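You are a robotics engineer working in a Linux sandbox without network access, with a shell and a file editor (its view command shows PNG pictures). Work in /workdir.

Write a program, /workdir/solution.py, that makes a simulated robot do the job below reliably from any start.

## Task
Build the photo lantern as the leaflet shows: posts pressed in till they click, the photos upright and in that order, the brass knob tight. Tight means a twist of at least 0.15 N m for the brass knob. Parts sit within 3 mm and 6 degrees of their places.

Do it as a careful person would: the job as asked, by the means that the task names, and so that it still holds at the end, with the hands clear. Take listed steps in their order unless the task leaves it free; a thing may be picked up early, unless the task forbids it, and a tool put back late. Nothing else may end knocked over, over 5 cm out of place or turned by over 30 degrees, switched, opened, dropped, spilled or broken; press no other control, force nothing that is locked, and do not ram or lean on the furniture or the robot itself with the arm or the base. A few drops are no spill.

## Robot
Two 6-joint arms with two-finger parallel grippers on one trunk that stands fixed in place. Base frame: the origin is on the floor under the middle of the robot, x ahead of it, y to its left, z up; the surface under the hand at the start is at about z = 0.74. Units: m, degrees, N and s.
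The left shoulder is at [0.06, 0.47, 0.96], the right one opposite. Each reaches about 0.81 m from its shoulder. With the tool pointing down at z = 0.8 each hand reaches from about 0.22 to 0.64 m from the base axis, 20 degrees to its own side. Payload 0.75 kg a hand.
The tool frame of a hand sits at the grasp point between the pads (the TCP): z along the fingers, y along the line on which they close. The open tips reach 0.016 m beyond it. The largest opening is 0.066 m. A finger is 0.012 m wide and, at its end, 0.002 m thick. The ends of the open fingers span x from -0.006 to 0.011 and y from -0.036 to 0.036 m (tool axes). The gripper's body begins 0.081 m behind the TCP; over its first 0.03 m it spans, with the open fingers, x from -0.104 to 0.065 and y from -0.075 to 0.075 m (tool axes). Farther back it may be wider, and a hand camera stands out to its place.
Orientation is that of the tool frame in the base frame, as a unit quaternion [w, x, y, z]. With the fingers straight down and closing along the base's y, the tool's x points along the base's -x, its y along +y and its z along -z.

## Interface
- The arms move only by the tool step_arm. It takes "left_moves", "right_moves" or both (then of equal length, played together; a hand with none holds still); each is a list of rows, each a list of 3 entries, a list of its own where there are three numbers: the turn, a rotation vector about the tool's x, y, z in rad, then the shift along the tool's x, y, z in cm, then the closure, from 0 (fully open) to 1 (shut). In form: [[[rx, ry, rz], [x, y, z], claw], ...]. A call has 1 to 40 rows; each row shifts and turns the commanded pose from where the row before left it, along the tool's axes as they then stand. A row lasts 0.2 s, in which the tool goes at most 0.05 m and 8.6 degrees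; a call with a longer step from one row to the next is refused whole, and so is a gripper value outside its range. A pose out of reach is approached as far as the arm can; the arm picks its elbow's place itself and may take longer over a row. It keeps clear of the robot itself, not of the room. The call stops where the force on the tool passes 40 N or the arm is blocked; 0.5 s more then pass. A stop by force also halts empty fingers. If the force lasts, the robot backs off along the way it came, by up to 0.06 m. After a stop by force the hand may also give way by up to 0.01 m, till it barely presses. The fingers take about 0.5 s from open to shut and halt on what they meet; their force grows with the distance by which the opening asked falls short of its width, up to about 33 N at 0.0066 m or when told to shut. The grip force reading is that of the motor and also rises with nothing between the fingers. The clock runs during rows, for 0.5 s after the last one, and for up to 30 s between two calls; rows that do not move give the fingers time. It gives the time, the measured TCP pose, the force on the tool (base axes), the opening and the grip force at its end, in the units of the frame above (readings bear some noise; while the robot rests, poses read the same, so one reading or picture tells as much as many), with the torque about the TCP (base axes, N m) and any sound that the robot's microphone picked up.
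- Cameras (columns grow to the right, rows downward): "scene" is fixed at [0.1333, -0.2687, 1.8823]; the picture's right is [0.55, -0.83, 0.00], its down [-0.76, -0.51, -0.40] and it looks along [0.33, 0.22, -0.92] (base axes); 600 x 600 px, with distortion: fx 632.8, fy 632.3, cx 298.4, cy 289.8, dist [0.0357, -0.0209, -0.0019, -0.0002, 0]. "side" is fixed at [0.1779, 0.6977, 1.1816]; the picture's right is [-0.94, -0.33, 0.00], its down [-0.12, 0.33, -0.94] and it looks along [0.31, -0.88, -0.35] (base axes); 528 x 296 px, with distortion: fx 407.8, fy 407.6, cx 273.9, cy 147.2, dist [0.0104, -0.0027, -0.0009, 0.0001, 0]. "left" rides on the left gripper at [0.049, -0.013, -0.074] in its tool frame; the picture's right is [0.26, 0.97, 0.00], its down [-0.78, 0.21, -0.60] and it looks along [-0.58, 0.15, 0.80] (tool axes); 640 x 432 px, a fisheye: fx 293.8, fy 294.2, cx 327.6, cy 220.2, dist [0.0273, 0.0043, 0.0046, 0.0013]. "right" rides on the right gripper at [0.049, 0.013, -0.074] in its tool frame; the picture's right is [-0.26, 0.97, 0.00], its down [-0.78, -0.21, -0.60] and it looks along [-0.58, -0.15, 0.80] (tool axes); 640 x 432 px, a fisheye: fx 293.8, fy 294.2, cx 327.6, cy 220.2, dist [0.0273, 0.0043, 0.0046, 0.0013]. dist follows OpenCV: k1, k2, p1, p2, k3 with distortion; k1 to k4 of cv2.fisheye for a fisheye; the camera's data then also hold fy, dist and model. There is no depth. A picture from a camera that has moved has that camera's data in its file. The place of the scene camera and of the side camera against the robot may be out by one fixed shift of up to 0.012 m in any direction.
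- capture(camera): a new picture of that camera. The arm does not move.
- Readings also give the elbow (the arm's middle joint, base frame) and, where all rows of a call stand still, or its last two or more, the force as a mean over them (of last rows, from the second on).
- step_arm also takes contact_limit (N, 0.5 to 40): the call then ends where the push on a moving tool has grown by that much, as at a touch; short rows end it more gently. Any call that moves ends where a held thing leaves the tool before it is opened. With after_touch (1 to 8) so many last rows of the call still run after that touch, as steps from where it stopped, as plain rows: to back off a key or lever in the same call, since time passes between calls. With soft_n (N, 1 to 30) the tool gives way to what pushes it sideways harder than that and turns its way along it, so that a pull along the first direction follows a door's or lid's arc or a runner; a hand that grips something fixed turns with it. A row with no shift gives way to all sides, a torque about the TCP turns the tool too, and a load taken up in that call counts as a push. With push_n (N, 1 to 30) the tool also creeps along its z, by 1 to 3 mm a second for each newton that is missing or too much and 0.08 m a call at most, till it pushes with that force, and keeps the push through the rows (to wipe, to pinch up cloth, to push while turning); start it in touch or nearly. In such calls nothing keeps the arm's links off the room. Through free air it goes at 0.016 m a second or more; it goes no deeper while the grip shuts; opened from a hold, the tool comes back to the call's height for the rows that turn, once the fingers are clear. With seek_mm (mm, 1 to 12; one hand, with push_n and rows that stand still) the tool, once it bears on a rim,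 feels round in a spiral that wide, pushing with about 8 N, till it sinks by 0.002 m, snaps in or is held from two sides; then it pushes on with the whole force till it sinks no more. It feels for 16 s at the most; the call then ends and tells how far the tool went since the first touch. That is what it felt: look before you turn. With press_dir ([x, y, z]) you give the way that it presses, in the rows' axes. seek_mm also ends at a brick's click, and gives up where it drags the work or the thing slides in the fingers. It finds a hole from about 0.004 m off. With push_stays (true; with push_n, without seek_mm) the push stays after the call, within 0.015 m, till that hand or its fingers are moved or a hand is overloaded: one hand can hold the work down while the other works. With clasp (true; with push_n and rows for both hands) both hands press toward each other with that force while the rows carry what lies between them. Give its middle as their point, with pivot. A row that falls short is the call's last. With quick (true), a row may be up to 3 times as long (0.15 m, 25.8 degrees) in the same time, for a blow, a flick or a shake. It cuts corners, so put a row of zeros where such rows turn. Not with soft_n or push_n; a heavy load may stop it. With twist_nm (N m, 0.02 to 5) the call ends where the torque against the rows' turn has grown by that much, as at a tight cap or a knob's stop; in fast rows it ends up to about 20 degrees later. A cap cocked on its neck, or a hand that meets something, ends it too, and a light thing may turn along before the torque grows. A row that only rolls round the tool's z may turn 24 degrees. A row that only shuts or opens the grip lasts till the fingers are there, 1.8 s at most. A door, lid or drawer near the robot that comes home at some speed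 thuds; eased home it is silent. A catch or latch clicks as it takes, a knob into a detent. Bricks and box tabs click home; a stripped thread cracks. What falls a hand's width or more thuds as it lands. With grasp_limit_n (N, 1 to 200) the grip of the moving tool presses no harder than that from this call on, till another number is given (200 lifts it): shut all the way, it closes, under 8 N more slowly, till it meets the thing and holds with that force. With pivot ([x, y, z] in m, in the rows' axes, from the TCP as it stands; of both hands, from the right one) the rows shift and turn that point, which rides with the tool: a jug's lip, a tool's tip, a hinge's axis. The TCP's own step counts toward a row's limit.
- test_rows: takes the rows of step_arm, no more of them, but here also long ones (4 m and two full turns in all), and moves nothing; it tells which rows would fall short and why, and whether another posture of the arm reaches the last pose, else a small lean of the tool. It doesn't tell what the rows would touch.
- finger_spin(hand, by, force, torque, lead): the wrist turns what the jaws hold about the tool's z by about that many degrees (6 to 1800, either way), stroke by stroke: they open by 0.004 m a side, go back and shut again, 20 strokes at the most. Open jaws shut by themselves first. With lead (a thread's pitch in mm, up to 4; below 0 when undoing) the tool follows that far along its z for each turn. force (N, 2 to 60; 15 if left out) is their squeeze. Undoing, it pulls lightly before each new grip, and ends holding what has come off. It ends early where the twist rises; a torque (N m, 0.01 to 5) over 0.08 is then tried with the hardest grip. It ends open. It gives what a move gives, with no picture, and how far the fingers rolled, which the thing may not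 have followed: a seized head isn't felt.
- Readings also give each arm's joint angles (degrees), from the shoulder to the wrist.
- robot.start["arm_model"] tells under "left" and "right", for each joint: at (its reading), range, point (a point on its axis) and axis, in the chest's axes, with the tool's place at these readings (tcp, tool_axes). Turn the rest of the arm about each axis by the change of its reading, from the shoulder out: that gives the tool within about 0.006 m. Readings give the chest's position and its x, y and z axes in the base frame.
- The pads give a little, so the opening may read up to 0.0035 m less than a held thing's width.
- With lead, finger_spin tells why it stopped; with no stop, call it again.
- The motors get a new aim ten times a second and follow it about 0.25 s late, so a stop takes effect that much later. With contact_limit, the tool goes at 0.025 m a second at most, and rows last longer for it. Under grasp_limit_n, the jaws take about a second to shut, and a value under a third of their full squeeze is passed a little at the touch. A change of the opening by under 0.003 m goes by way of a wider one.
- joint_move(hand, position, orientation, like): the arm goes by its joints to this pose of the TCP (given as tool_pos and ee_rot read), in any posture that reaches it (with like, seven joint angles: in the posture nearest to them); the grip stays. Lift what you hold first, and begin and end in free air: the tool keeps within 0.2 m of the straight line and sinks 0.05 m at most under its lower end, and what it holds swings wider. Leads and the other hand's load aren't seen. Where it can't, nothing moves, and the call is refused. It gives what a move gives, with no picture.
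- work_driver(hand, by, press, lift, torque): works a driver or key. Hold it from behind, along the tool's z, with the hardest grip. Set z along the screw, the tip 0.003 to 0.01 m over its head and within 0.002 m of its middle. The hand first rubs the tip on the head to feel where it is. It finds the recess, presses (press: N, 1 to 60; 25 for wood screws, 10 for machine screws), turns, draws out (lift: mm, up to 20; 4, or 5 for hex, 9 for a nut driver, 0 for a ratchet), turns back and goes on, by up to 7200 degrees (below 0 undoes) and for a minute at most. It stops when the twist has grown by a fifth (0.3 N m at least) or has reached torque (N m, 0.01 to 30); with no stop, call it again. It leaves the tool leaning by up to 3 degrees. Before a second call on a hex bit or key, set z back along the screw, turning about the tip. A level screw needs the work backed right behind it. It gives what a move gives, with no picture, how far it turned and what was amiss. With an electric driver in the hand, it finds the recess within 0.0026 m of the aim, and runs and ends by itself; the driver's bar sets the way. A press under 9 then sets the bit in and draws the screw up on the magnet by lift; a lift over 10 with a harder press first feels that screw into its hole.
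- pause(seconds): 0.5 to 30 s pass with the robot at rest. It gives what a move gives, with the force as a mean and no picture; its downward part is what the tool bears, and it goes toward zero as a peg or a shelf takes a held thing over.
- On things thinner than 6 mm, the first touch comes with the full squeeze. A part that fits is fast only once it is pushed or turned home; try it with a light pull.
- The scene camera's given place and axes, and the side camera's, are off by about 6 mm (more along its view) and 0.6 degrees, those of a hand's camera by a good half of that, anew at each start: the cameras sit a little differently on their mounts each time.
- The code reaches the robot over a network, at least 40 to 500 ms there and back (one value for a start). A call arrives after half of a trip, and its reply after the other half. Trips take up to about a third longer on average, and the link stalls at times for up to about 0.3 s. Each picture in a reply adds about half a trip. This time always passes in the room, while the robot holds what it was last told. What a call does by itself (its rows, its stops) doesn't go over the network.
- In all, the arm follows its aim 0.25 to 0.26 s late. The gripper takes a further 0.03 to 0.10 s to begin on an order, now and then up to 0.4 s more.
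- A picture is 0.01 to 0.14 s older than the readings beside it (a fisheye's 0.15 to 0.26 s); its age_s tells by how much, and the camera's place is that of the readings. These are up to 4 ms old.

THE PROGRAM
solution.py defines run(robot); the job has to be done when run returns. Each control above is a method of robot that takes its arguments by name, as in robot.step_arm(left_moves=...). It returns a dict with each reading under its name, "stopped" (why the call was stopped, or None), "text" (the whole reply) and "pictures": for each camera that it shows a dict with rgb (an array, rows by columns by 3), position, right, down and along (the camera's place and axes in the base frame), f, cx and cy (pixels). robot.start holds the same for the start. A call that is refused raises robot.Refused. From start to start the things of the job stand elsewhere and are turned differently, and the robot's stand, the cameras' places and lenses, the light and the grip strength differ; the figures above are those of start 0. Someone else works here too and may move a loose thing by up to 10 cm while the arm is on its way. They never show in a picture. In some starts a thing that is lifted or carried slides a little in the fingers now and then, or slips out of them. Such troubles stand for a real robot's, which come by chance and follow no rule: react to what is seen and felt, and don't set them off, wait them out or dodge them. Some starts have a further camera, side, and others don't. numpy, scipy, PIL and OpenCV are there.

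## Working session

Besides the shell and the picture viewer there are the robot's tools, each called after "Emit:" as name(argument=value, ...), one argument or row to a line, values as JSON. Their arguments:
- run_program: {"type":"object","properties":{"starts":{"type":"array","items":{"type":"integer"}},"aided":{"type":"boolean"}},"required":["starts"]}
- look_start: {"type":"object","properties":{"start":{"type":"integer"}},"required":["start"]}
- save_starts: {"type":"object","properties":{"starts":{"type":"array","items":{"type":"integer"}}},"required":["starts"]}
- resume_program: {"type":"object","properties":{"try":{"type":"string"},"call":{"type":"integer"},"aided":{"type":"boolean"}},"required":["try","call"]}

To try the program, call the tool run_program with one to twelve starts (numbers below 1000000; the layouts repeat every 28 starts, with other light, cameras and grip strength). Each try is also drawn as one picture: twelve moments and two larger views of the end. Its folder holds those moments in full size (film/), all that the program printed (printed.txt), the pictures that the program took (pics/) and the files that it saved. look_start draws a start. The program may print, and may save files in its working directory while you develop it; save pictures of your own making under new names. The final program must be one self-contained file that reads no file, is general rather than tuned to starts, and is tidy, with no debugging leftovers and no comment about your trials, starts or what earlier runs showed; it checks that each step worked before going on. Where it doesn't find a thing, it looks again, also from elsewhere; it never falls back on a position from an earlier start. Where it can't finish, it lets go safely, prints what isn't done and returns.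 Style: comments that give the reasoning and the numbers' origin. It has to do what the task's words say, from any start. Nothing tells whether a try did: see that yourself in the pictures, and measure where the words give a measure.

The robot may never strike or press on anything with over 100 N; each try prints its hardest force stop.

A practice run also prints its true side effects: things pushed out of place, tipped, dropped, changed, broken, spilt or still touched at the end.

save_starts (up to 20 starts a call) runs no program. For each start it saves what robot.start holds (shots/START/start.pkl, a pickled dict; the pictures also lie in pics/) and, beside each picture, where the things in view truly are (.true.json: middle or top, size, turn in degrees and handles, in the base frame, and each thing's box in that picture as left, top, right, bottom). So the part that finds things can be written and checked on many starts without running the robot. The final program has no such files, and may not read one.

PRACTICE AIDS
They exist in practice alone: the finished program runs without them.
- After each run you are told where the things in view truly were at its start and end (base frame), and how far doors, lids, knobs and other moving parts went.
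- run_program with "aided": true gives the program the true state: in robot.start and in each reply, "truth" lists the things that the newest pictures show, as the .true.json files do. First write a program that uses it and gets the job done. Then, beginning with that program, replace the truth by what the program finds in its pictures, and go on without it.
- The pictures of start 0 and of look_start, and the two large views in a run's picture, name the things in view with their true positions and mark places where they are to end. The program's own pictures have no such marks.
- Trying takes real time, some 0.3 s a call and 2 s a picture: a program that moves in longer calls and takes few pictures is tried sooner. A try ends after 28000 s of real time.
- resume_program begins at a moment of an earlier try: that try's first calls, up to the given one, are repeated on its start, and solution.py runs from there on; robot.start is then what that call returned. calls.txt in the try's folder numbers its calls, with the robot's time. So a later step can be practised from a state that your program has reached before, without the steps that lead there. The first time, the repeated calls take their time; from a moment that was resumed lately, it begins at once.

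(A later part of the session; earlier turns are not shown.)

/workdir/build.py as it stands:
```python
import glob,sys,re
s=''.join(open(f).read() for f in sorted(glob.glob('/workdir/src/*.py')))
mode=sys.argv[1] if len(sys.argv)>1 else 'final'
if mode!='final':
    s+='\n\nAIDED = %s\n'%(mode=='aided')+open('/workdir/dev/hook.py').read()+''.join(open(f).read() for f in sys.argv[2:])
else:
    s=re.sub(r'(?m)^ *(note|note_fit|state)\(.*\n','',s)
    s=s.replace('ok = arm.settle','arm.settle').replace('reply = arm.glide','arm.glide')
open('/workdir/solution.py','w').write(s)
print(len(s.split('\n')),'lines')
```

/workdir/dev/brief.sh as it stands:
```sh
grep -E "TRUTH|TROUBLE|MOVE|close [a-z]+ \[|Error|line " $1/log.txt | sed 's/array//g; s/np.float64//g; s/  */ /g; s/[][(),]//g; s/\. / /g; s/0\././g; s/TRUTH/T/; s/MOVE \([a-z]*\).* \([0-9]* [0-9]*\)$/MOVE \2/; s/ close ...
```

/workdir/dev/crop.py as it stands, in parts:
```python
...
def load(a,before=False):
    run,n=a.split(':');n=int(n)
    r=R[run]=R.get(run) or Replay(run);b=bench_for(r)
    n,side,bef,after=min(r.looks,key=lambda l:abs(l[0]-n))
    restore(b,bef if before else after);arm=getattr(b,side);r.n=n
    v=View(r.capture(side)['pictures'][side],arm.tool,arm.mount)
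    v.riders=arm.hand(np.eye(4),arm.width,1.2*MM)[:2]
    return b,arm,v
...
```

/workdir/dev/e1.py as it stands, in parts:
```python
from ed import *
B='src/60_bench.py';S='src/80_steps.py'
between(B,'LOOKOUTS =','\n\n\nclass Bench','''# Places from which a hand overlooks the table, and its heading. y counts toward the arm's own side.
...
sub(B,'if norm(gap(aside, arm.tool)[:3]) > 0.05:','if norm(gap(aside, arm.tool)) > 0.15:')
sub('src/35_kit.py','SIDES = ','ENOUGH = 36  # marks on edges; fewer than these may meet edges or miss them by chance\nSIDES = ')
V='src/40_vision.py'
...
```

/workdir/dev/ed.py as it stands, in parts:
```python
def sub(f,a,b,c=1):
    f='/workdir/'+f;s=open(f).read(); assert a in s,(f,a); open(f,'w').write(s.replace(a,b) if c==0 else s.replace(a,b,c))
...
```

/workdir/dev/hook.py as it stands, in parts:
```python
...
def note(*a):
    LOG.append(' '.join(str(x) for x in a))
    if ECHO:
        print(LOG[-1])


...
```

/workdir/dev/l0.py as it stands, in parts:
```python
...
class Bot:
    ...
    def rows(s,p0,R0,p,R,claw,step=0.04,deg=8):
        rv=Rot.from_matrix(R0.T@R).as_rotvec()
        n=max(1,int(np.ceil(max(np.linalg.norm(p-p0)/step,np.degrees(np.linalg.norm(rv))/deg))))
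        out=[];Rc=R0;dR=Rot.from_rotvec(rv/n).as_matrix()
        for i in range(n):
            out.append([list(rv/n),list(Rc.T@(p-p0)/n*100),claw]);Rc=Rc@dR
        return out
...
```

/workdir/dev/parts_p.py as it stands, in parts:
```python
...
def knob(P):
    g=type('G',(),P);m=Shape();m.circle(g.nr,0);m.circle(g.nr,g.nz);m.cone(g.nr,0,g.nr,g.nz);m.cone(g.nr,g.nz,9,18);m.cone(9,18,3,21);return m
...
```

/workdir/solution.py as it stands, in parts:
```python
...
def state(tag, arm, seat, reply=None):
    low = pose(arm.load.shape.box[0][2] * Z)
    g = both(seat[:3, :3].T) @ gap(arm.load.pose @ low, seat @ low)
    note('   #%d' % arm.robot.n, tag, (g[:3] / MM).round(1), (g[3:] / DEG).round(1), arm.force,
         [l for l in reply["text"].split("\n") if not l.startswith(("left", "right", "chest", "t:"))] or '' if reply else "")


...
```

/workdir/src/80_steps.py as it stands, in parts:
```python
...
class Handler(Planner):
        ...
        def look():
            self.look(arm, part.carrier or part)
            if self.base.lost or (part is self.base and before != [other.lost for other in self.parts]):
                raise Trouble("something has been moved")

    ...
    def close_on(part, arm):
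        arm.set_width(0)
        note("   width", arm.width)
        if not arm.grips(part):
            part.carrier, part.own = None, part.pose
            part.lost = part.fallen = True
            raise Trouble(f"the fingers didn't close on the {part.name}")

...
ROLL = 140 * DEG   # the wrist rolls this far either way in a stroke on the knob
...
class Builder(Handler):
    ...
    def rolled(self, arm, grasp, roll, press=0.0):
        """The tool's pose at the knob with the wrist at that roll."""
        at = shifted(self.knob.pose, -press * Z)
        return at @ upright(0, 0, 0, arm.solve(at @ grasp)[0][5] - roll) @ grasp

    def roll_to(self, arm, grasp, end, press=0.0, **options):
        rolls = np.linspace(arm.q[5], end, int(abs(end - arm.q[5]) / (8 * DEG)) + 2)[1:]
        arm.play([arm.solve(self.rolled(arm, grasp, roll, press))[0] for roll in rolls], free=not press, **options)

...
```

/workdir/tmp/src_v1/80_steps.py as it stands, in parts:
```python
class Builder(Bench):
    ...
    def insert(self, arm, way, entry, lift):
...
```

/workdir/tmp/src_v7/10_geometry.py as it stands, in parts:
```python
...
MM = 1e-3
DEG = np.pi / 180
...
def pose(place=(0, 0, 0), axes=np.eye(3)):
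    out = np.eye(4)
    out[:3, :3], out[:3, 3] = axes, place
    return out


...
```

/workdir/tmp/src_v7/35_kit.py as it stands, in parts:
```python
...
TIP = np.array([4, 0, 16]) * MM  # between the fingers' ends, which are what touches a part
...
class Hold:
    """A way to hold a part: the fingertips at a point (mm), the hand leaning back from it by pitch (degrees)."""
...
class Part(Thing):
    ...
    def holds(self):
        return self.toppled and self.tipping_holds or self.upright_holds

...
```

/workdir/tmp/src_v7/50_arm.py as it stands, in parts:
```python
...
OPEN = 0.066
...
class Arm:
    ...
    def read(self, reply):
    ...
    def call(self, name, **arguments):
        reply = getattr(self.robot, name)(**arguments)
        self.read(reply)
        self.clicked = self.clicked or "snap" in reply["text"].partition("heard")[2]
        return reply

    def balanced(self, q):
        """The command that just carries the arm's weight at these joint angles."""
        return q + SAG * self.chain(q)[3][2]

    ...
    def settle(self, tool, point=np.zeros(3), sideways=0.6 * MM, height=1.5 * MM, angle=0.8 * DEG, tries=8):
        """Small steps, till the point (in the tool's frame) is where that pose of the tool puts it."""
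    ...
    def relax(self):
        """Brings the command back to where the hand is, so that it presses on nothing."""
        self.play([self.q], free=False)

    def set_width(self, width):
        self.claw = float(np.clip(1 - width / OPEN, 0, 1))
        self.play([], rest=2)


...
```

```bash
cd /workdir; cat dev/tw.py; python3 dev/tw.py '036*' | cut -c1-330; for s in 197 198 200 203 205 206 207 208; do echo == $s; grep "TROUBLE\|SLID" runs/036_start$s/log.txt | sed 's/\[.*SLID/SLID/' | cut -c1-110; done
```

```text
import pickle,sys,re,numpy as np,glob
for d in [g for a in sys.argv[1:] for g in sorted(glob.glob('/workdir/runs/'+a))]:
    try: log=open(d+'/log.txt').read()
    except: continue
    st=re.findall(r'#(\d+) stroke \S+ (\S+) (\w+) \[([^]]*)\]',log)
    if not st: continue
    L,C,S=pickle.load(open(d+'/rec.pkl','rb'));C={c[0]:c for c in C};n=int(st[-1][0]);s='left' if 'left_moves' in C[n][2] else 'right'
    rows=[]
    while n in C and C[n][2].get(s+'_moves',[[0,0,0]])[-1][2]==1: rows.append(C[n][3]);n+=1
    print(d.split('/')[-1],s[0],'g%.0f'%rows[0][s+'_grasp_force'],'free',' '.join('%.0f%s'%(100*float(x[3].split()[2]),'*'*(x[2]=='True')) for x in st[:-1]),'| T',' '.join('%.0f'%(100*r[s+'_torque'][2]) for r in rows),'| dq',' '.join('%.1f'%abs(b[s+'_joint angles'][-1]-a[s+'_joint angles'][-1]) for a,b in zip(rows,rows[1:])),'| w',' '.join('%.0f'%(r[s+'_width']*1e4-240) for r in rows))
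036_start197 r g33 free 1 5 0 5 4 4 12 | T -23 19 22 15 14 19 27 25 24 32 34 | dq 6.2 5.6 6.3 6.0 5.7 5.9 6.0 5.5 5.3 5.2 | w 12 12 12 10 7 4 4 4 4 4 4
036_start198 r g24 free 3 6 7 1 9 1 2 -10* -6* -5* -8* -6* | T -15 22 10 19 20 15 9 7 18 14 16 26 15 10 5 11 21 9 12 19 12 8 9 16 16 6 | dq 6.0 6.2 6.1 6.1 6.3 6.5 6.3 6.3 6.1 6.1 5.9 5.8 6.4 6.3 6.5 6.0 6.2 5.9 5.7 5.9 6.4 5.7 5.7 5.5 5.9 | w 6 6 6 8 10 12 12 8 6 6 6 8 12 12 10 6 6 6 8 10 12 12 8 6 6 6
036_start200 r g33 free 4 2 1 2 3 3 | T -4 13 22 17 18 22 21 26 26 30 | dq 5.6 5.5 5.7 5.7 5.5 5.4 5.7 5.5 5.5 | w 5 5 5 5 5 5 5 5 5 5
036_start203 l g30 free 4 4 4 -1 2 3 7 | T -12 15 12 14 16 14 17 13 7 21 18 24 28 31 32 28 | dq 6.6 6.2 6.3 6.4 6.3 6.1 6.2 6.5 6.1 6.0 6.1 5.7 5.8 5.5 5.5 | w 12 12 12 12 12 12 12 8 8 5 5 5 5 5 5 5
036_start205 r g31 free 4 4 3 2 5 2 11 | T -1 12 10 15 16 15 17 22 25 29 25 32 32 | dq 7.2 7.1 7.1 6.9 7.1 7.0 6.6 6.5 6.7 6.4 6.1 6.1 | w 8 6 6 6 6 6 6 6 6 6 6 6 6
036_start206 l g33 free 0 5 5 7 6 6 3 | T -17 16 17 18 20 20 21 23 31 28 29 34 | dq 5.8 5.3 5.3 5.2 5.3 5.2 5.4 5.0 5.2 4.8 4.5 | w 6 6 6 6 6 6 6 6 6 6 6 6
036_start207 r g30 free 5 3 3 5 3 3 11 | T -12 11 9 13 17 17 19 19 24 22 28 27 35 34 | dq 6.1 6.0 6.1 6.1 5.8 6.1 5.8 5.8 5.7 5.5 5.6 5.3 5.3 | w 5 5 5 5 5 5 5 5 5 5 5 5 5 5
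036_start208 l g33 free 1 6 0 7 7 3 3 | T -8 10 13 14 16 18 18 20 22 24 20 23 28 29 20 15 10 20 34 | dq 6.6 6.5 6.4 6.4 6.1 6.2 6.0 5.9 5.8 5.5 5.7 5.3 5.5 5.7 5.8 5.9 5.7 5.1 | w 6 6 6 6 6 6 6 6 6 6 6 9 9 9 12 9 6 6 6
== 197
  #338 t639 look l SLID [0.3 0.  4.5] [ 0.4 -1.1  0.4]
  #388 t729 look l SLID [1.  0.2 7.6] [-0.1 -2.3  0.2]
  #391 t741 look r SLID [-0.3 -0.3 -3.3] [-0.4 -0.4  0.1]
  #397 t750 look l SLID [0.3 0.3 3.2] [ 0.3  0.3 -0.1]
  #442 t828 look l SLID [1.2 0.1 4.4] [ 0.4 -3.5  0.2]
TROUBLE 538 fit the roof the roof isn't where it was 
== 198
  #359 t662 look l SLID [0.1 3.  0.6] [ 0.1 -0.2 -0.2]
== 200
  #289 t529 look r SLID [-1.2  0.3 -3.6] [ 0.1 -0.7  0. ]
  #294 t537 look l SLID [ 1.2 -0.3  3.8] [-0.1  0.7  0. ]
  #348 t632 look l SLID [0.6 0.1 3.1] [0.1 0.2 0. ]
  #396 t721 look l SLID [0.7 0.2 3. ] [0.2 0.4 0. ]
  #439 t803 look l SLID [ 1.8 -0.   4.7] [-0.1  0.6 -0. ]
  #569 t1019 look r SLID [10.9  0.2  0.8] [ 0.1 -5.1  0. ]
TROUBLE 570 fit the knob the base isn't where it was 
TROUBLE 572 fit the knob stopped in row 5 (right hand): the held thing left the tool; the commanded pose is no
== 203
TROUBLE 163 fit the votive the votive isn't where it was 
== 205
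  #81 t173 look r SLID [ 1.1 -0.   2.7] [-0.3  0.1 -0.3]
  #110 t221 look r SLID [ 1.  -0.1  2.9] [-0.1  0.2 -0.4]
  #448 t821 look r SLID [0.6 0.  3.4] [-0.1  0.1  0.1]
== 206
  #333 t645 look r SLID [ 0.9 -0.2  3.1] [-0.1 -0.  -0.1]
  #414 t778 look l SLID [-0.7  0.   2.7] [ 0.8 -0.2  0.2]
  #417 t784 look r SLID [ 0.8 -0.2 -2.7] [-0.5  0.2  0.1]
  #470 t888 look r SLID [ 2.5 -0.  -2.3] [-0.1  1.8 -0.3]
== 207
  #250 t522 look r SLID [1.3 0.4 3.4] [ 0.3 -0.6 -0. ]
  #388 t805 look r SLID [-0.6  0.1 -2.8] [-0.  -0.3 -0.1]
  #391 t811 look l SLID [ 0.6 -0.   3.3] [0.2 0.5 0.1]
  #472 t959 look l SLID [-1.7  0.4  2.5] [ 0.3 -0.7 -0.1]
  #474 t963 look r SLID [ 2.3 -0.1 -1.6] [-0.3  1.5 -0.3]
== 208
TROUBLE 200 fit the votive the votive isn't where it was 
  #363 t735 look r SLID [ 0.4 -0.4  3.2] [-0.1  0.1  0.1]
  #366 t739 look l SLID [-0.4  0.4 -3.1] [ 0.1 -0.  -0.1]
  #416 t833 look l SLID [0.  0.1 3.9] [0.4 0.3 0.4]
```

View /workdir/runs/036_start200/film.png

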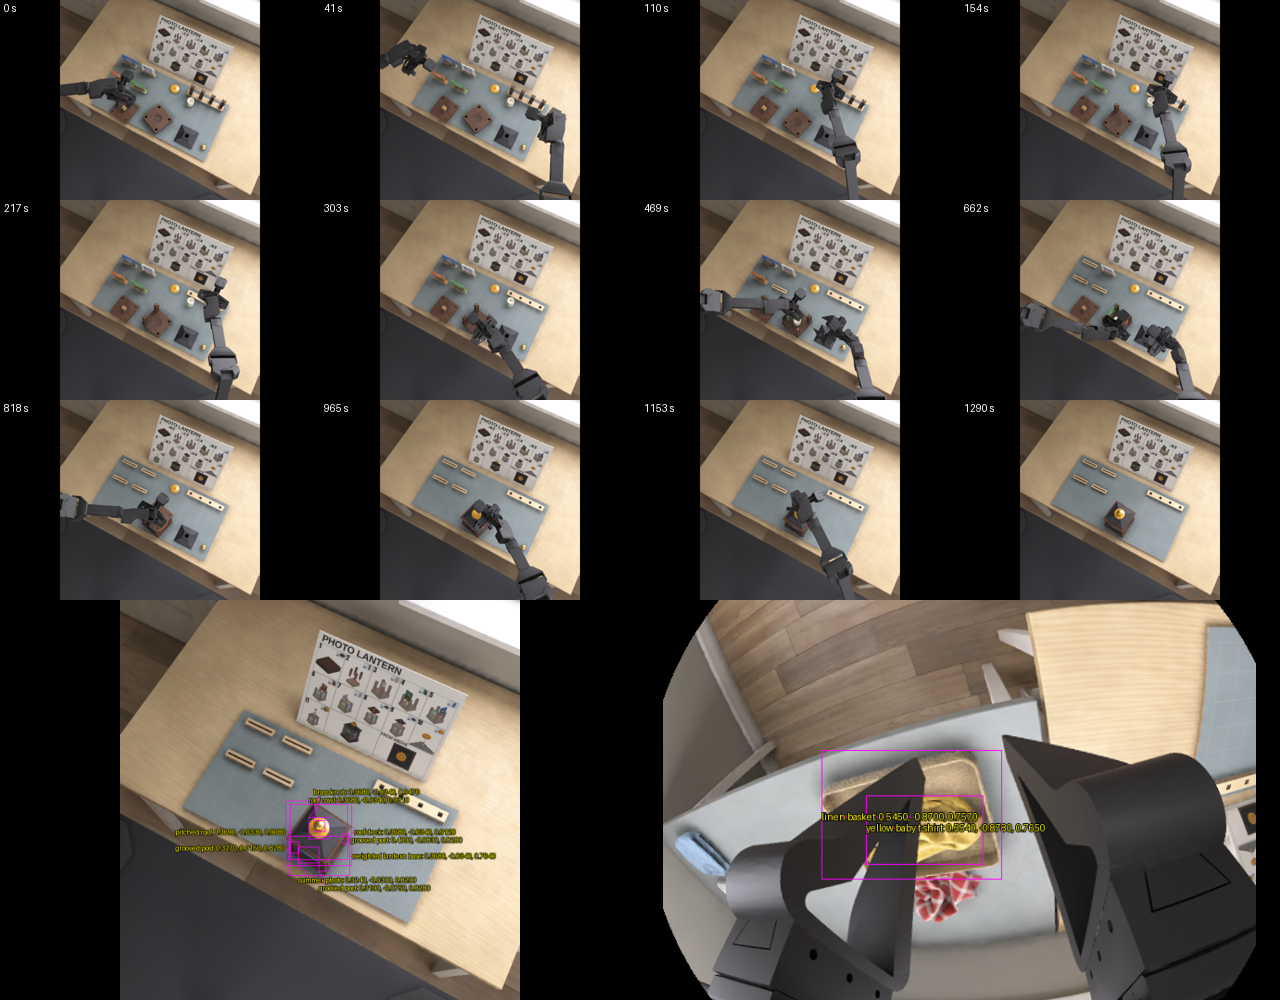

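```bash
cd /workdir; cat > dev/tw2.py <<'E'
import pickle,sys,re,numpy as np,glob
for d in [g for a in sys.argv[1:] for g in sorted(glob.glob('/workdir/runs/'+a))]:
    log=open(d+'/log.txt').read()
    st=re.findall(r'#(\d+) stroke \S+ (\S+) (\w+) \[([^]]*)\]',log)
    L,C,S=pickle.load(open(d+'/rec.pkl','rb'));C={c[0]:c for c in C};print(d)
    for x in st:
        if x[2]!='True': continue
        n=n0=int(x[0]);s='left' if 'left_moves' in C[n][2] else 'right';rows=[]
        while n in C and C[n][2].get(s+'_moves',[[0,0,0]])[-1][2]==1: rows.append(C[n][3]);n+=1
        print(n0,'q',x[1],' '.join('%.0f/%.0f'%(100*r[s+'_torque'][2],r[s+'_width']*1e4-240) for r in rows))
E
python3 dev/tw2.py 036_start198 030_start41; grep -n -A16 "def knob_shape" src/30_parts.py; python3 dev/tw.py '02[0-9]*' '030*' | cut -d' ' -f3 | sort | uniq -c | tr '\n' ' '; ls runs | grep "03[12]"; ls tmp/*.py
```

```text
/workdir/runs/036_start198
733 q 39 -10/6 11/6 17/6 17/6 21/6 -1/6 13/8 17/12 15/12 7/12 3/8 12/6 20/6 14/6 18/8 19/10 15/12 10/12 5/8 8/6 17/6 8/6 1/6
764 q -139 -6/12 12/12 7/10 10/6 21/6 10/6 17/8 19/12 14/12 8/10 9/6 18/6 10/6 19/8 11/12 10/12 3/8 17/6 18/6 10/6 14/8 12/12 11/12 6/12
797 q -138 -5/6 16/10 11/12 4/12 3/8 16/6 18/6 11/6 16/8 14/12 8/12 5/10 9/6 20/6 8/6 16/8 19/10 14/12 10/12 8/8 15/6 18/6 9/6 18/8 20/12 1/12
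832 q -137 -8/6 16/6 19/8 18/12 12/12 9/10 8/6 18/6 14/6 18/8 21/10 13/12 3/12 10/8 14/6 14/6 13/6 21/8 20/12 11/12 4/10 8/6 14/6 13/6 10/8 -3/8
865 q -139 -6/6 18/6 13/6 18/8 20/12 12/12 4/10 9/6 17/6 12/6 18/8 17/12 15/12 8/10 11/6 20/6 11/6 16/8 21/12 14/12 3/8 9/6 18/6 9/6 1/6
897 q -131 -15/6 22/6 10/6 19/8 20/10 15/12 9/12 7/8 18/6 14/6 16/6 26/8 15/12 10/12 5/10 11/6 21/6 9/6 12/8 19/10 12/12 8/12 9/8 16/6 16/6 6/6
/workdir/runs/030_start41
685 q 83 -10/6 10/6 10/6 15/6 14/6 15/6 8/6 14/10 14/10 14/10 13/14 9/14 2/10 11/6 15/6 1/6
710 q -139 -5/10 16/10 10/14 5/10 15/6 15/6 6/6 20/10 16/14 10/14 4/10 12/6 13/10 12/6 12/10 14/14 7/14 6/10 9/6 17/6 8/6 20/10 20/14 12/14 1/14
741 q -139 -2/6 13/10 17/10 12/14 11/14 5/10 16/6 14/6 11/10 21/10 9/14 9/14 12/10 15/6 18/6 12/10 19/10 14/14 3/10 10/10 21/6 16/6 8/10 19/10 -5/10
773 q -137 2/6 14/6 14/10 13/10 12/14 11/10 12/10 16/6 6/6 19/10 17/14 11/14 7/10 13/6 15/6 8/6 18/10 17/14 14/14 2/10 10/6 17/6 7/6 3/6
802 q -131 -5/6 14/6 12/6 18/10 14/14 7/14 8/10 16/6 16/6 11/6 20/10 10/14 11/14 9/10 12/6 17/6 13/6 17/10 21/14 8/14 2/10 9/6 21/6 15/6 11/6 -5/6
834 q -123 -18/10 12/6 13/10 25/10 14/14 11/14 8/10 16/6 17/10 11/6 19/10 19/14 13/14 10/10 11/10 16/6 11/10 12/6 19/10 17/14 13/14 10/10 10/10 13/6 17/10 9/6 14/10 -6/10
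880 q -138 -6/14 3/10 11/6 17/6 9/6 18/10 14/14 13/14 6/10 16/6 14/6 12/6 16/10 10/14 8/14 6/10 14/6 16/6 14/10 16/10 17/14 8/10 6/10 1/10
909 q -138 0/14 8/14 6/10 11/6 20/10 15/6 17/10 18/14 8/14 7/10 17/6 16/6 20/10 22/10 9/14 6/10 10/6 19/10 9/6 19/10 12/14 15/14 4/10 0/10
939 q -94 -11/10 15/14 10/14 6/10 12/6 17/10 8/6 18/10 18/14 10/14 9/10 13/6 20/6 12/6 19/10 21/14 12/14 5/10 14/10 22/6 14/6 15/6 20/10 19/14 8/14 1/14
970 q -133 -6/10 20/14 10/14 11/10 20/6 14/6 21/10 17/10 10/14 3/10 15/6 16/10 10/6 22/10 13/14 10/14 6/10 22/6 19/10 17/6 19/10 15/14 8/14 13/10
137:def knob_shape():
138-    shape = Shape()
139-    shape.lathe((9.6, 0), (12.9, 2.9), (12.6, 15.4), (8, 19.3), (3, 20.9))
140-    shape.circle(3.4, 0, kind=HOLE)
141-    return shape
142-
143-
144-def finger_shape(side):
145-    """In the tool's axes, with y counted from the finger's tip outward."""
146-    def points(*rows):
147-        return [(x, side * y, z) for x, y, z in rows]
148-
149-    shape = Shape()
150-    near, far, back = (9, 0, 16), (-1, 0, 16), (9, 1.5, 16)
151-    near_root, far_root, back_root = (19.2, 6.1, -38.5), (-25.2, 6.5, -53), (19.6, 24.4, -37)
152-    window = (3.7, 1.6, 1.9), (-16, 6.8, -55)
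153-    for edge in ((near, far), (near, near_root), (far, far_root), (back, back_root), window):
      2 g22       1 g23       1 g24       1 g27       1 g28       1 g29       1 g31       2 g32       5 g33       1 g34 tmp/code.py
tmp/e.py
tmp/exp.py
tmp/exp2.py
tmp/exp3.py
tmp/k1.py
tmp/res.py
tmp/t.py
tmp/x.py
```

```bash
cd /workdir; cat dev/resume.py; head -c 600 tmp/res.py; echo; cut -c1-160 tmp/k1.py | head -40; grep -n "stroke\|look\|width" runs/036_start198/log.txt | grep -A4 -B6 "#733" | cut -c1-120
```

```text
"""resume.py RUN LOOKCALL 'code' [more RUN LOOKCALL pairs via comma] -> builds solution.py that restores the state before that look."""
from sol import *
import base64,zlib,os
states=[]
for run,n in zip(sys.argv[1].split(','),map(int,sys.argv[2].split(','))):
    r=Replay(run)
    snap=[l for l in r.looks if l[0]==n][0][2]
    st={k:v for k,v in r.start.items() if k not in('pictures','truth','text')}
    st['pictures']={c:{a:b for a,b in p.items() if a!='rgb'} for c,p in r.start['pictures'].items()}
    states.append((r.calls[n][3]['t'],n,st,snap))
blob=base64.b64encode(zlib.compress(pickle.dumps(states))).decode()
code=open(sys.argv[3]).read() if os.path.exists(sys.argv[3]) else sys.argv[3]
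open('/workdir/tmp/res.py','w').write('''

import base64, zlib
def _run(robot):
    now = robot.start
    _, robot.n, robot.start, snap = min(pickle.loads(zlib.decompress(base64.b64decode(%r))), key=lambda s: abs(s[0] - now['t']))
    Arm.find_camera = lambda s, p: 1
    self = Builder(robot)
    restore(self, snap)
    exec(%r, dict(globals(), self=self, robot=robot))
'''%(blob,code))
os.system('cd /workdir && python3 build.py dev tmp/res.py')


import base64, zlib
def _run(robot):
    now = robot.start
    _, robot.n, robot.start, snap = min(pickle.loads(zlib.decompress(base64.b64decode('eJztfXk8VtsXt4QkjSRUkjIUSnNRZ5vnWYTMPOZ5JmRIhihJiYQimUPz4NmIUihSVBoMlSlDQpHhfdhb995u3er3u/f+3s/7dv7gec5ZZ6+9zlrru75rn8PxpzkqcIFqctOP4ZMRPcZaSdmqlFKpfWP4Ima4uDo4OpLMYpQjprnGyFDhLWK2Lcnc1dDVwcHW0NHBJWbiTFB3X6xvQb2LDKj4tPCiS8d5GdCbI37zTnclKWLWpDiJZOjs4DopDF29m2RymffIAFUTpQfvMkYowmhoGeCI9pAiFkyeZepg72ps6mpo7uBsSkInt8dNbPEy4Cr+APGHKU2uDs5ObkgY7MOaYOqUSryHFMEwKexhZeZqGSMD8jq7hiXG9CPmTe61cDZ2ccRKf7N7/uQxawcre1dOY3sLWxKyXVSSx3xikxFlNUcfps6QEdV02TCx/TZZUa0N
arm=self.right; knob=self.knob
self.look(arm)
seat=upright(*carry(self.base.pose,np.array([0,0,.188])),yaw_of(knob.pose))
arm.settle(shifted(seat,8*MM*Z)@inverse(arm.grip),arm.grip[:3,3],.5*MM,1*MM,.6*DEG)
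self.sink(arm,seat,3*MM,4*MM,3*MM)
grip=arm.grip
h=knob.pose[2,3]-seat[2,3]
def tool(angle,height): return shifted(seat,height*Z)@upright(0,0,0,-angle)@inverse(grip)
def show(tag,r):
    t=[(x['centre'],x['yaw'],x['tilt']) for x in r.get('truth') or [] if 'knob' in x['name'] or 'base' in x['name']]
    note('#%d'%robot.n,tag,'h %.1f'%(h/MM),(carry(arm.tool,grip[:3,3])-seat[:3,3])/MM,'q5 %.1f lead %.1f'%(arm.q[5]/DEG,(arm.aim-arm.q)[5]/DEG),r['right_contact
def arc(a,b,h0,h1,step,**k):
    n=int(abs(b-a)/step)+1
    try: r=arm.play([arm.solve(tool(a+(b-a)*s,h0+(h1-h0)*s))[0] for s in np.arange(1,n+1)/n],**k)
    except Trouble: r=CALLS[-1][3]
    return r
q0=arm.q[5]
lo,hi=-140*DEG-q0,140*DEG-q0
arm.load=None
a=0
for stroke in range(11):
    r=arc(a,hi,h-1*MM,h-1*MM-(hi-a)/(2*np.pi)*MM,8*DEG if stroke<7 else 3*DEG,free=False,twist_nm=.14)
    h-=(arm.q[5]-q0-a)/(2*np.pi)*MM
    show('turn',r)
    if r['stopped']: break
    arm.play([arm.q],free=False)
    arm.set_width(.037)
    grip=pose((4*MM,0,grip[2,3]),grip[:3,:3])
    show('back',arc(arm.q[5]-q0,lo,h,h,8*DEG))
    arm.settle(tool(lo,h),grip[:3,3],1*MM,1.5*MM,tries=3)
    show('shut',arm.set_width(0))
    a=lo
a=arm.q[5]-q0
n=0
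for i in range(25):
    r=arc(a,a+1.5*DEG,h,h,3*DEG,free=False);a+=1.5*DEG
    show('tighten',r)
    n+=abs(r['right_torque'][2])>.2
    if n>8 or r['stopped']: break
arm.play([arm.q],free=False)
411:   #716 stroke 1.3 139 False [-0.1   0.04  0.01] [ 5.6  7.3 -0.2]
412:  #721 t1368 look r [0.  0.4 0.1] [-0.   0.1  0.1] 0.53 kno:0.33/57 BAS=0.55/449 1.8s
413:   width 0.0246
414:   #725 stroke 0.6 139 False [-0.11 -0.03  0.02] [4.3 7.1 2.8]
415:  #730 t1395 look r [-0.2 -0.2  0.4] [ 0.  -0.   0.2] 0.57 kno:0.37/55 BAS=0.59/449 1.9s
416:   width 0.0248
417:   #733 stroke 0.1 39 True [ 0.07  0.06 -0.1 ] [-0.3 -0.7 -0.3]
439:  #759 t1462 look r [-0.2 -0.5  0.1] [ 0.1 -0.   0.1] 0.58 kno:0.32/61 BAS=0.59/460 1.9s
440:   width 0.025
441:   #764 stroke 0.1 -139 True [-0.14  0.01 -0.06] [ 1.3  3.3 -0.8]
464:  #790 t1522 look r [-0.1 -0.6  0. ] [-0.1  0.   0.1] 0.57 kno:0.33/64 BAS=0.60/460 1.8s
```

```bash
cd /workdir; export OMP_NUM_THREADS=1; cp -r src tmp/src_v8; cat > tmp/k2.py <<'E'
arm=self.right; knob=self.knob; grasp=knob.holds[0].tool; width=knob.width+12*MM
def yaw():
    t={x['name'].split()[-1]:x for x in robot.truth}
    return '%s/%s'%(t['knob']['yaw'] if 'knob' in t else None,t['roof']['yaw'] if 'roof' in t else None)
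def mean(n):
    T=[arm.torque[2]]
    for _ in range(n-1):
        arm.call('pause',seconds=.5);T.append(arm.torque[2])
    return np.mean(T)
def steps(tag,g,count,step,n,press=.2*MM):
    out=[]
    for i in range(count):
        self.roll_to(arm,g,arm.q[5]+step*DEG,press,rest=3)
        out.append('%.0f:%.0f:%s'%(arm.q[5]/DEG,1000*mean(n),yaw().split('/')[0]))
    note(tag,yaw(),' '.join(out).replace('.0',''))
def regrip(g,roll=-ROLL):
    arm.relax();arm.set_width(width);self.roll_to(arm,g,roll);self.look(arm,self.base)
    arm.settle(self.rolled(arm,g,roll),TIP,.6*MM,.8*MM,tries=6);arm.set_width(0)
self.look(arm,self.base)
arm.settle(self.rolled(arm,grasp,-ROLL),TIP,1*MM,1.5*MM,tries=4)
self.close_on(knob,arm)
self.roll_to(arm,grasp,-40*DEG,1.5*MM)
steps('E fine',grasp,50,3.5,6)
regrip(grasp);steps('E same',grasp,24,7.5,1)
regrip(grasp);steps('E same',grasp,24,7.5,1)
for tag,off in (('x+3',(3,0,0)),('x-3',(-3,0,0)),('z+4',(0,0,4)),('z-1.5',(0,0,-1.5))):
    g=pose(np.array(off)*MM)@grasp
    regrip(g);steps('E '+tag,g,18,7.5,2)
regrip(grasp,0)
r=arm.call('finger_spin',hand='right',by=60,force=60,torque=.25);note('E spin',yaw(),r['text'][-300:])
arm.aim=arm.balanced(arm.q);arm.claw=1-width/OPEN
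regrip(grasp,ROLL);steps('E undo',grasp,40,-3.5,4)
E
cd dev; python3 resume.py 036_start198 730 ../tmp/k2.py; sed -n '729,731p' ../runs/036_start198/calls.txt | cut -c1-100
```

```text
2592 lines
729 1394.1 s step_arm
730 1395.2 s pause
731 1395.3 s capture
```

Emit:
resume_program(
  try="036_start198",
  call=729,
  aided=true,
)

```text
start 198: the program ran to its end; ended at 1950 s after 398 calls; force stops 0; side effects: pl knob is still touched; picture: runs/037_start198/film.png
truly, at the start (base frame, m): weighted lantern base middle [0.519, -0.018, 0.764], turned 77.0 degrees; flameless votive middle [0.3, -0.082, 0.782], turned -129.0 degrees; spring photo middle [0.484, 0.108, 0.799], turned -91.0 degrees; summer photo middle [0.6, 0.232, 0.799], turned -91.0 degrees; autumn photo middle [0.485, 0.233, 0.799], turned -91.0 degrees; winter photo middle [0.599, 0.107, 0.799], turned -91.0 degrees; roof deck middle [0.34, 0.126, 0.78], turned 2.0 degrees; pitched roof middle [0.464, -0.188, 0.766], turned -78.0 degrees; roof cowl middle [0.387, -0.037, 0.755], turned 144.0 degrees; grooved post middle [0.593, -0.168, 0.812], turned -91.0 degrees; grooved post middle [0.593, -0.228, 0.812], turned -91.0 degrees; grooved post middle [0.592, -0.288, 0.812], turned -91.0 degrees; grooved post middle [0.591, -0.348, 0.812], turned -91.0 degrees; brass knob middle [0.54, -0.29, 0.759], turned 132.0 degrees; lantern project board middle [0.46, -0.042, 0.751], turned -91.0 degrees
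truly, at the end (base frame, m): weighted lantern base middle [0.355, -0.02, 0.764], turned 80.0 degrees; flameless votive middle [0.356, -0.02, 0.807], turned -108.0 degrees; spring photo middle [0.4, -0.028, 0.829], turned -99.0 degrees; summer photo middle [0.363, 0.024, 0.829], turned -9.0 degrees; autumn photo middle [0.311, -0.013, 0.829], turned -99.0 degrees; winter photo middle [0.348, -0.065, 0.829], turned -9.0 degrees; roof deck middle [0.357, -0.021, 0.913], turned -10.0 degrees; pitched roof middle [0.357, -0.021, 0.909], turned -10.0 degrees; roof cowl middle [0.357, -0.021, 0.932], turned 109.0 degrees; grooved post middle [0.407, 0.017, 0.828], turned -10.0 degrees; grooved post middle [0.318, 0.032, 0.828], turned -10.0 degrees; grooved post middle [0.392, -0.072, 0.828], turned -10.0 degrees; grooved post middle [0.304, -0.057, 0.828], turned -10.0 degrees; brass knob middle [0.357, -0.021, 0.948], turned -56.0 degrees; lantern project board middle [0.46, -0.042, 0.751], turned -91.0 degrees
pped"] or "out of reach")
<run_path>.Trouble: stopped in row 4 (right hand): the held thing left the tool; the commanded pose is now the measured one

real 2192 cpu 12 MB 289
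```

```bash
cd /workdir; grep "^E " -A0 runs/037_start198/log.txt | cut -c1-900; grep -A6 "^E spin" runs/037_start198/log.txt | cut -c1-260 | tail -6; python3 build.py; free -m
```

```text
E fine -37.0/-10.0 -38:40:63 -34:25:60 -31:0:57 -28:28:54 -25:28:51 -21:32:48 -18:33:45 -15:27:42 -12:13:40 -9:3:36 -6:32:34 -4:47:31 -1:37:28 2:40:26 5:28:23 7:57:21 10:50:19 12:40:16 15:58:14 17:37:11 20:62:9 22:57:7 25:75:6 27:37:4 30:80:1 33:65:-1 35:85:-3 37:87:-5 40:67:-8 42:77:-10 45:68:-12 47:100:-14 50:80:-16 52:97:-19 54:105:-20 56:103:-23 59:97:-24 61:132:-26 63:98:-28 65:100:-30 68:110:-31 70:98:-32 72:103:-32 74:82:-33 76:85:-33 78:112:-34 80:90:-34 82:110:-35 84:120:-36 87:93:-37
--
E same -46.0/-10.0 -133:150:-38 -126:130:-38 -118:80:-38 -111:130:-39 -104:170:-39 -97:130:-40 -90:180:-40 -83:170:-41 -76:130:-41 -68:70:-41 -61:140:-41 -54:190:-42 -47:160:-43 -41:240:-43 -34:180:-44 -26:70:-44 -19:100:-44 -12:210:-44 -5:130:-45 1:170:-46 8:180:-46 14:170:-46 21:70:-46 28:50:-46
--
E same -54.0/-11.0 -133:140:-47 -126:170:-47 -119:120:-48 -112:60:-48 -104:60:-48 -98:210:-48 -91:140:-49 -84:150:-49 -77:180:-50 -70:80:-50 -62:70:-50 -55:70:-50 -49:190:-51 -42:140:-51 -35:190:-51 -28:150:-52 -21:110:-52 -14:40:-52 -7:110:-52 -1:200:-53 6:110:-53 12:170:-53 19:160:-54 25:130:-54
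2432 lines
               total        used        free      shared  buff/cache   available
Mem:            3984         321        3694          13         185        3663
Swap:              0           0           0
```

```bash
cd /workdir; python3 - <<'E'
import pickle,numpy as np
L,C,S=pickle.load(open('runs/037_start198/rec.pkl','rb'))
G=[]
for c in C:
    if c[1]=='step_arm': G.append([c[3]])
    elif c[1]=='pause' and G: G[-1].append(c[3])
G=[g for g in G if len(g)==6]
np.set_printoptions(precision=3,suppress=True,linewidth=200)
for a in range(0,50,10):
    g=G[a:a+10]
    print(a,np.mean([[r['right_torque'][2] for r in x] for x in g],0),'q',np.mean([[r['right_joint angles'][-1]-x[0]['right_joint angles'][-1] for r in x] for x in g],0),'w',[round(x[0]['right_width']*1e4-240) for x in g],'F',np.mean([r['right_contact_force'] for x in g for r in x],0).round(1),'dq',abs(g[-1][0]['right_joint angles'][-1]-g[0][0]['right_joint angles'][-1])/9)
E
```

```text
0 [0.021 0.028 0.023 0.015 0.029 0.022] q [0.   0.02 0.02 0.02 0.03 0.03] w [8, 8, 8, 8, 8, 8, 8, 8, 6, 6] F [-0.4 -0.3  1.8] dq 3.166666666666667
10 [0.057 0.04  0.044 0.043 0.034 0.037] q [0.   0.03 0.02 0.04 0.05 0.05] w [6, 6, 6, 6, 6, 6, 6, 6, 6, 6] F [ 0.8  2.  -0.8] dq 2.6222222222222222
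20 [0.1   0.072 0.068 0.065 0.061 0.048] q [0.   0.13 0.15 0.2  0.21 0.21] w [6, 6, 6, 6, 6, 6, 6, 6, 6, 6] F [-0.2  0.7  1. ] dq 2.488888888888889
30 [0.167 0.103 0.094 0.084 0.071 0.069] q [0.   0.19 0.29 0.32 0.36 0.36] w [6, 6, 6, 6, 6, 6, 6, 6, 6, 6] F [ 0.2  0.6 -1.2] dq 2.311111111111112
40 [0.15  0.108 0.097 0.086 0.084 0.077] q [0.   0.16 0.25 0.28 0.29 0.3 ] w [6, 6, 6, 6, 6, 6, 6, 8, 8, 8] F [ 0.6  1.7 -1. ] dq 2.0888888888888886
```

```bash
cd /workdir; grep -n -A14 "def thin_edges" solution.py | cut -c1-140; sed -n '543p;2339p' solution.py
```

```text
773:    def thin_edges(self):
774-        dx, dy = (cv2.Sobel(self.image, -1, *order, scale=1 / 8) for order in ((1, 0), (0, 1)))
775-        grey = self.image.mean(-1)
776-        grid = np.stack(np.meshgrid(np.arange(grey.shape[1]), np.arange(grey.shape[0])), -1).astype(np.float32)
777-        u, v = np.meshgrid(np.arange(-7, 8), np.arange(-7, 8))
778-        steps, lines, thin_steps, thin_lines = [], [], [], []
779-        for angle in np.arange(BINS) * np.pi / BINS:
780-            c, s = np.float32(np.cos(angle)), np.float32(np.sin(angle))
781-
782-            def smear(image, length):
783-                kernel = np.exp(-(u * c + v * s) ** 2 / 0.5 - (v * c - u * s) ** 2 / (2 * length ** 2))
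784-                return cv2.filter2D(image, -1, (kernel / kernel.sum()).astype(np.float32))
785-
786-            def beside(image, distance):
787-                return np.maximum(*(self.sample(image, grid + np.array([c, s]) * d) for d in (distance, -distance)))
        self.tipping_holds = [Hold((2 * np.sign(p), 0, held_at or waist), p, 0) for p in (50, -38, 142, 137, -130, 90, 115, -65)]
        """Turns the knob clockwise as far as the wrist goes, adding to the twists read so far. Returns whether it is tight."""
```

```bash
cd /workdir; sed -n 788,806p solution.py | cut -c1-140; grep -n "edges" solution.py | awk -F: '$1>773 && $1<806' | cut -c1-140
```

```text
            step = contrast(smear(dx * c + dy * s, 1.5))
            long = smear(grey, 3.5)
            line = np.maximum(long - beside(long, 3), 0)
            steps.append(step)
            lines.append(line)
            thin_steps.append((step >= beside(step, 1)) * step ** 2 / (step ** 2 + 3.0 * step + 3.0 ** 2))
            thin_lines.append((line >= beside(line, 1)) * line ** 2 / (line ** 2 + 3.0 ** 2))
        # An edge counts only in the directions that lie within about 20 degrees of its own.
        for thin, thick, share in ((thin_steps, steps, 0.9), (thin_lines, lines, 0.6)):
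            least = share * functools.reduce(np.maximum, thick)
            for edges, strength in zip(thin, thick):
                edges *= strength > least
        return thin_steps + thin_lines

    def edge_score(self, marks, pixels, blur):
        """How near the marks come to edges of their direction, for each set of pixels that they might have."""
        maps = self.edge_maps(blur)
        layer = np.round(np.arctan2(marks.across[:, 1], marks.across[:, 0]) * BINS / np.pi).astype(int) % BINS
799:            for edges, strength in zip(thin, thick):
800:                edges *= strength > least
804:        """How near the marks come to edges of their direction, for each set of pixels that they might have."""
```

```bash
cd /workdir; export OMP_NUM_THREADS=1
python3 - <<'E'
import sys;sys.path.insert(0,'dev')
from ed import *
sub('src/35_kit.py',"""        self.tipping_holds = [Hold((2 * np.sign(p), 0, held_at or waist), p, 0) for p in (50, -38, 142, 137, -130, 90, 115, -65)]
""","""        pitches = 50, -38, 142, 137, -130, 90, 115, -65
        self.tipping_holds = [Hold((2 * np.sign(p), 0, held_at or waist), p, 0) for p in pitches]
""")
sub('src/80_steps.py',"as far as the wrist goes, adding to the twists read so far. Returns whether it is tight.","as far as the wrist goes, adding to the twists read. Returns whether it is tight.")
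E
python3 build.py; python3 -c "
import runpy;g=runpy.run_path('solution.py');k=g['Kit']();print(len(k.parts),len(k.knob.tipping_holds))"; grep -c "note\|state(" solution.py; cp solution.py tmp/final_a.py; md5sum solution.py
```

```text
2435 lines
14 8
0
73a37f170d147e8dd8a38600caa59f82  solution.py
```

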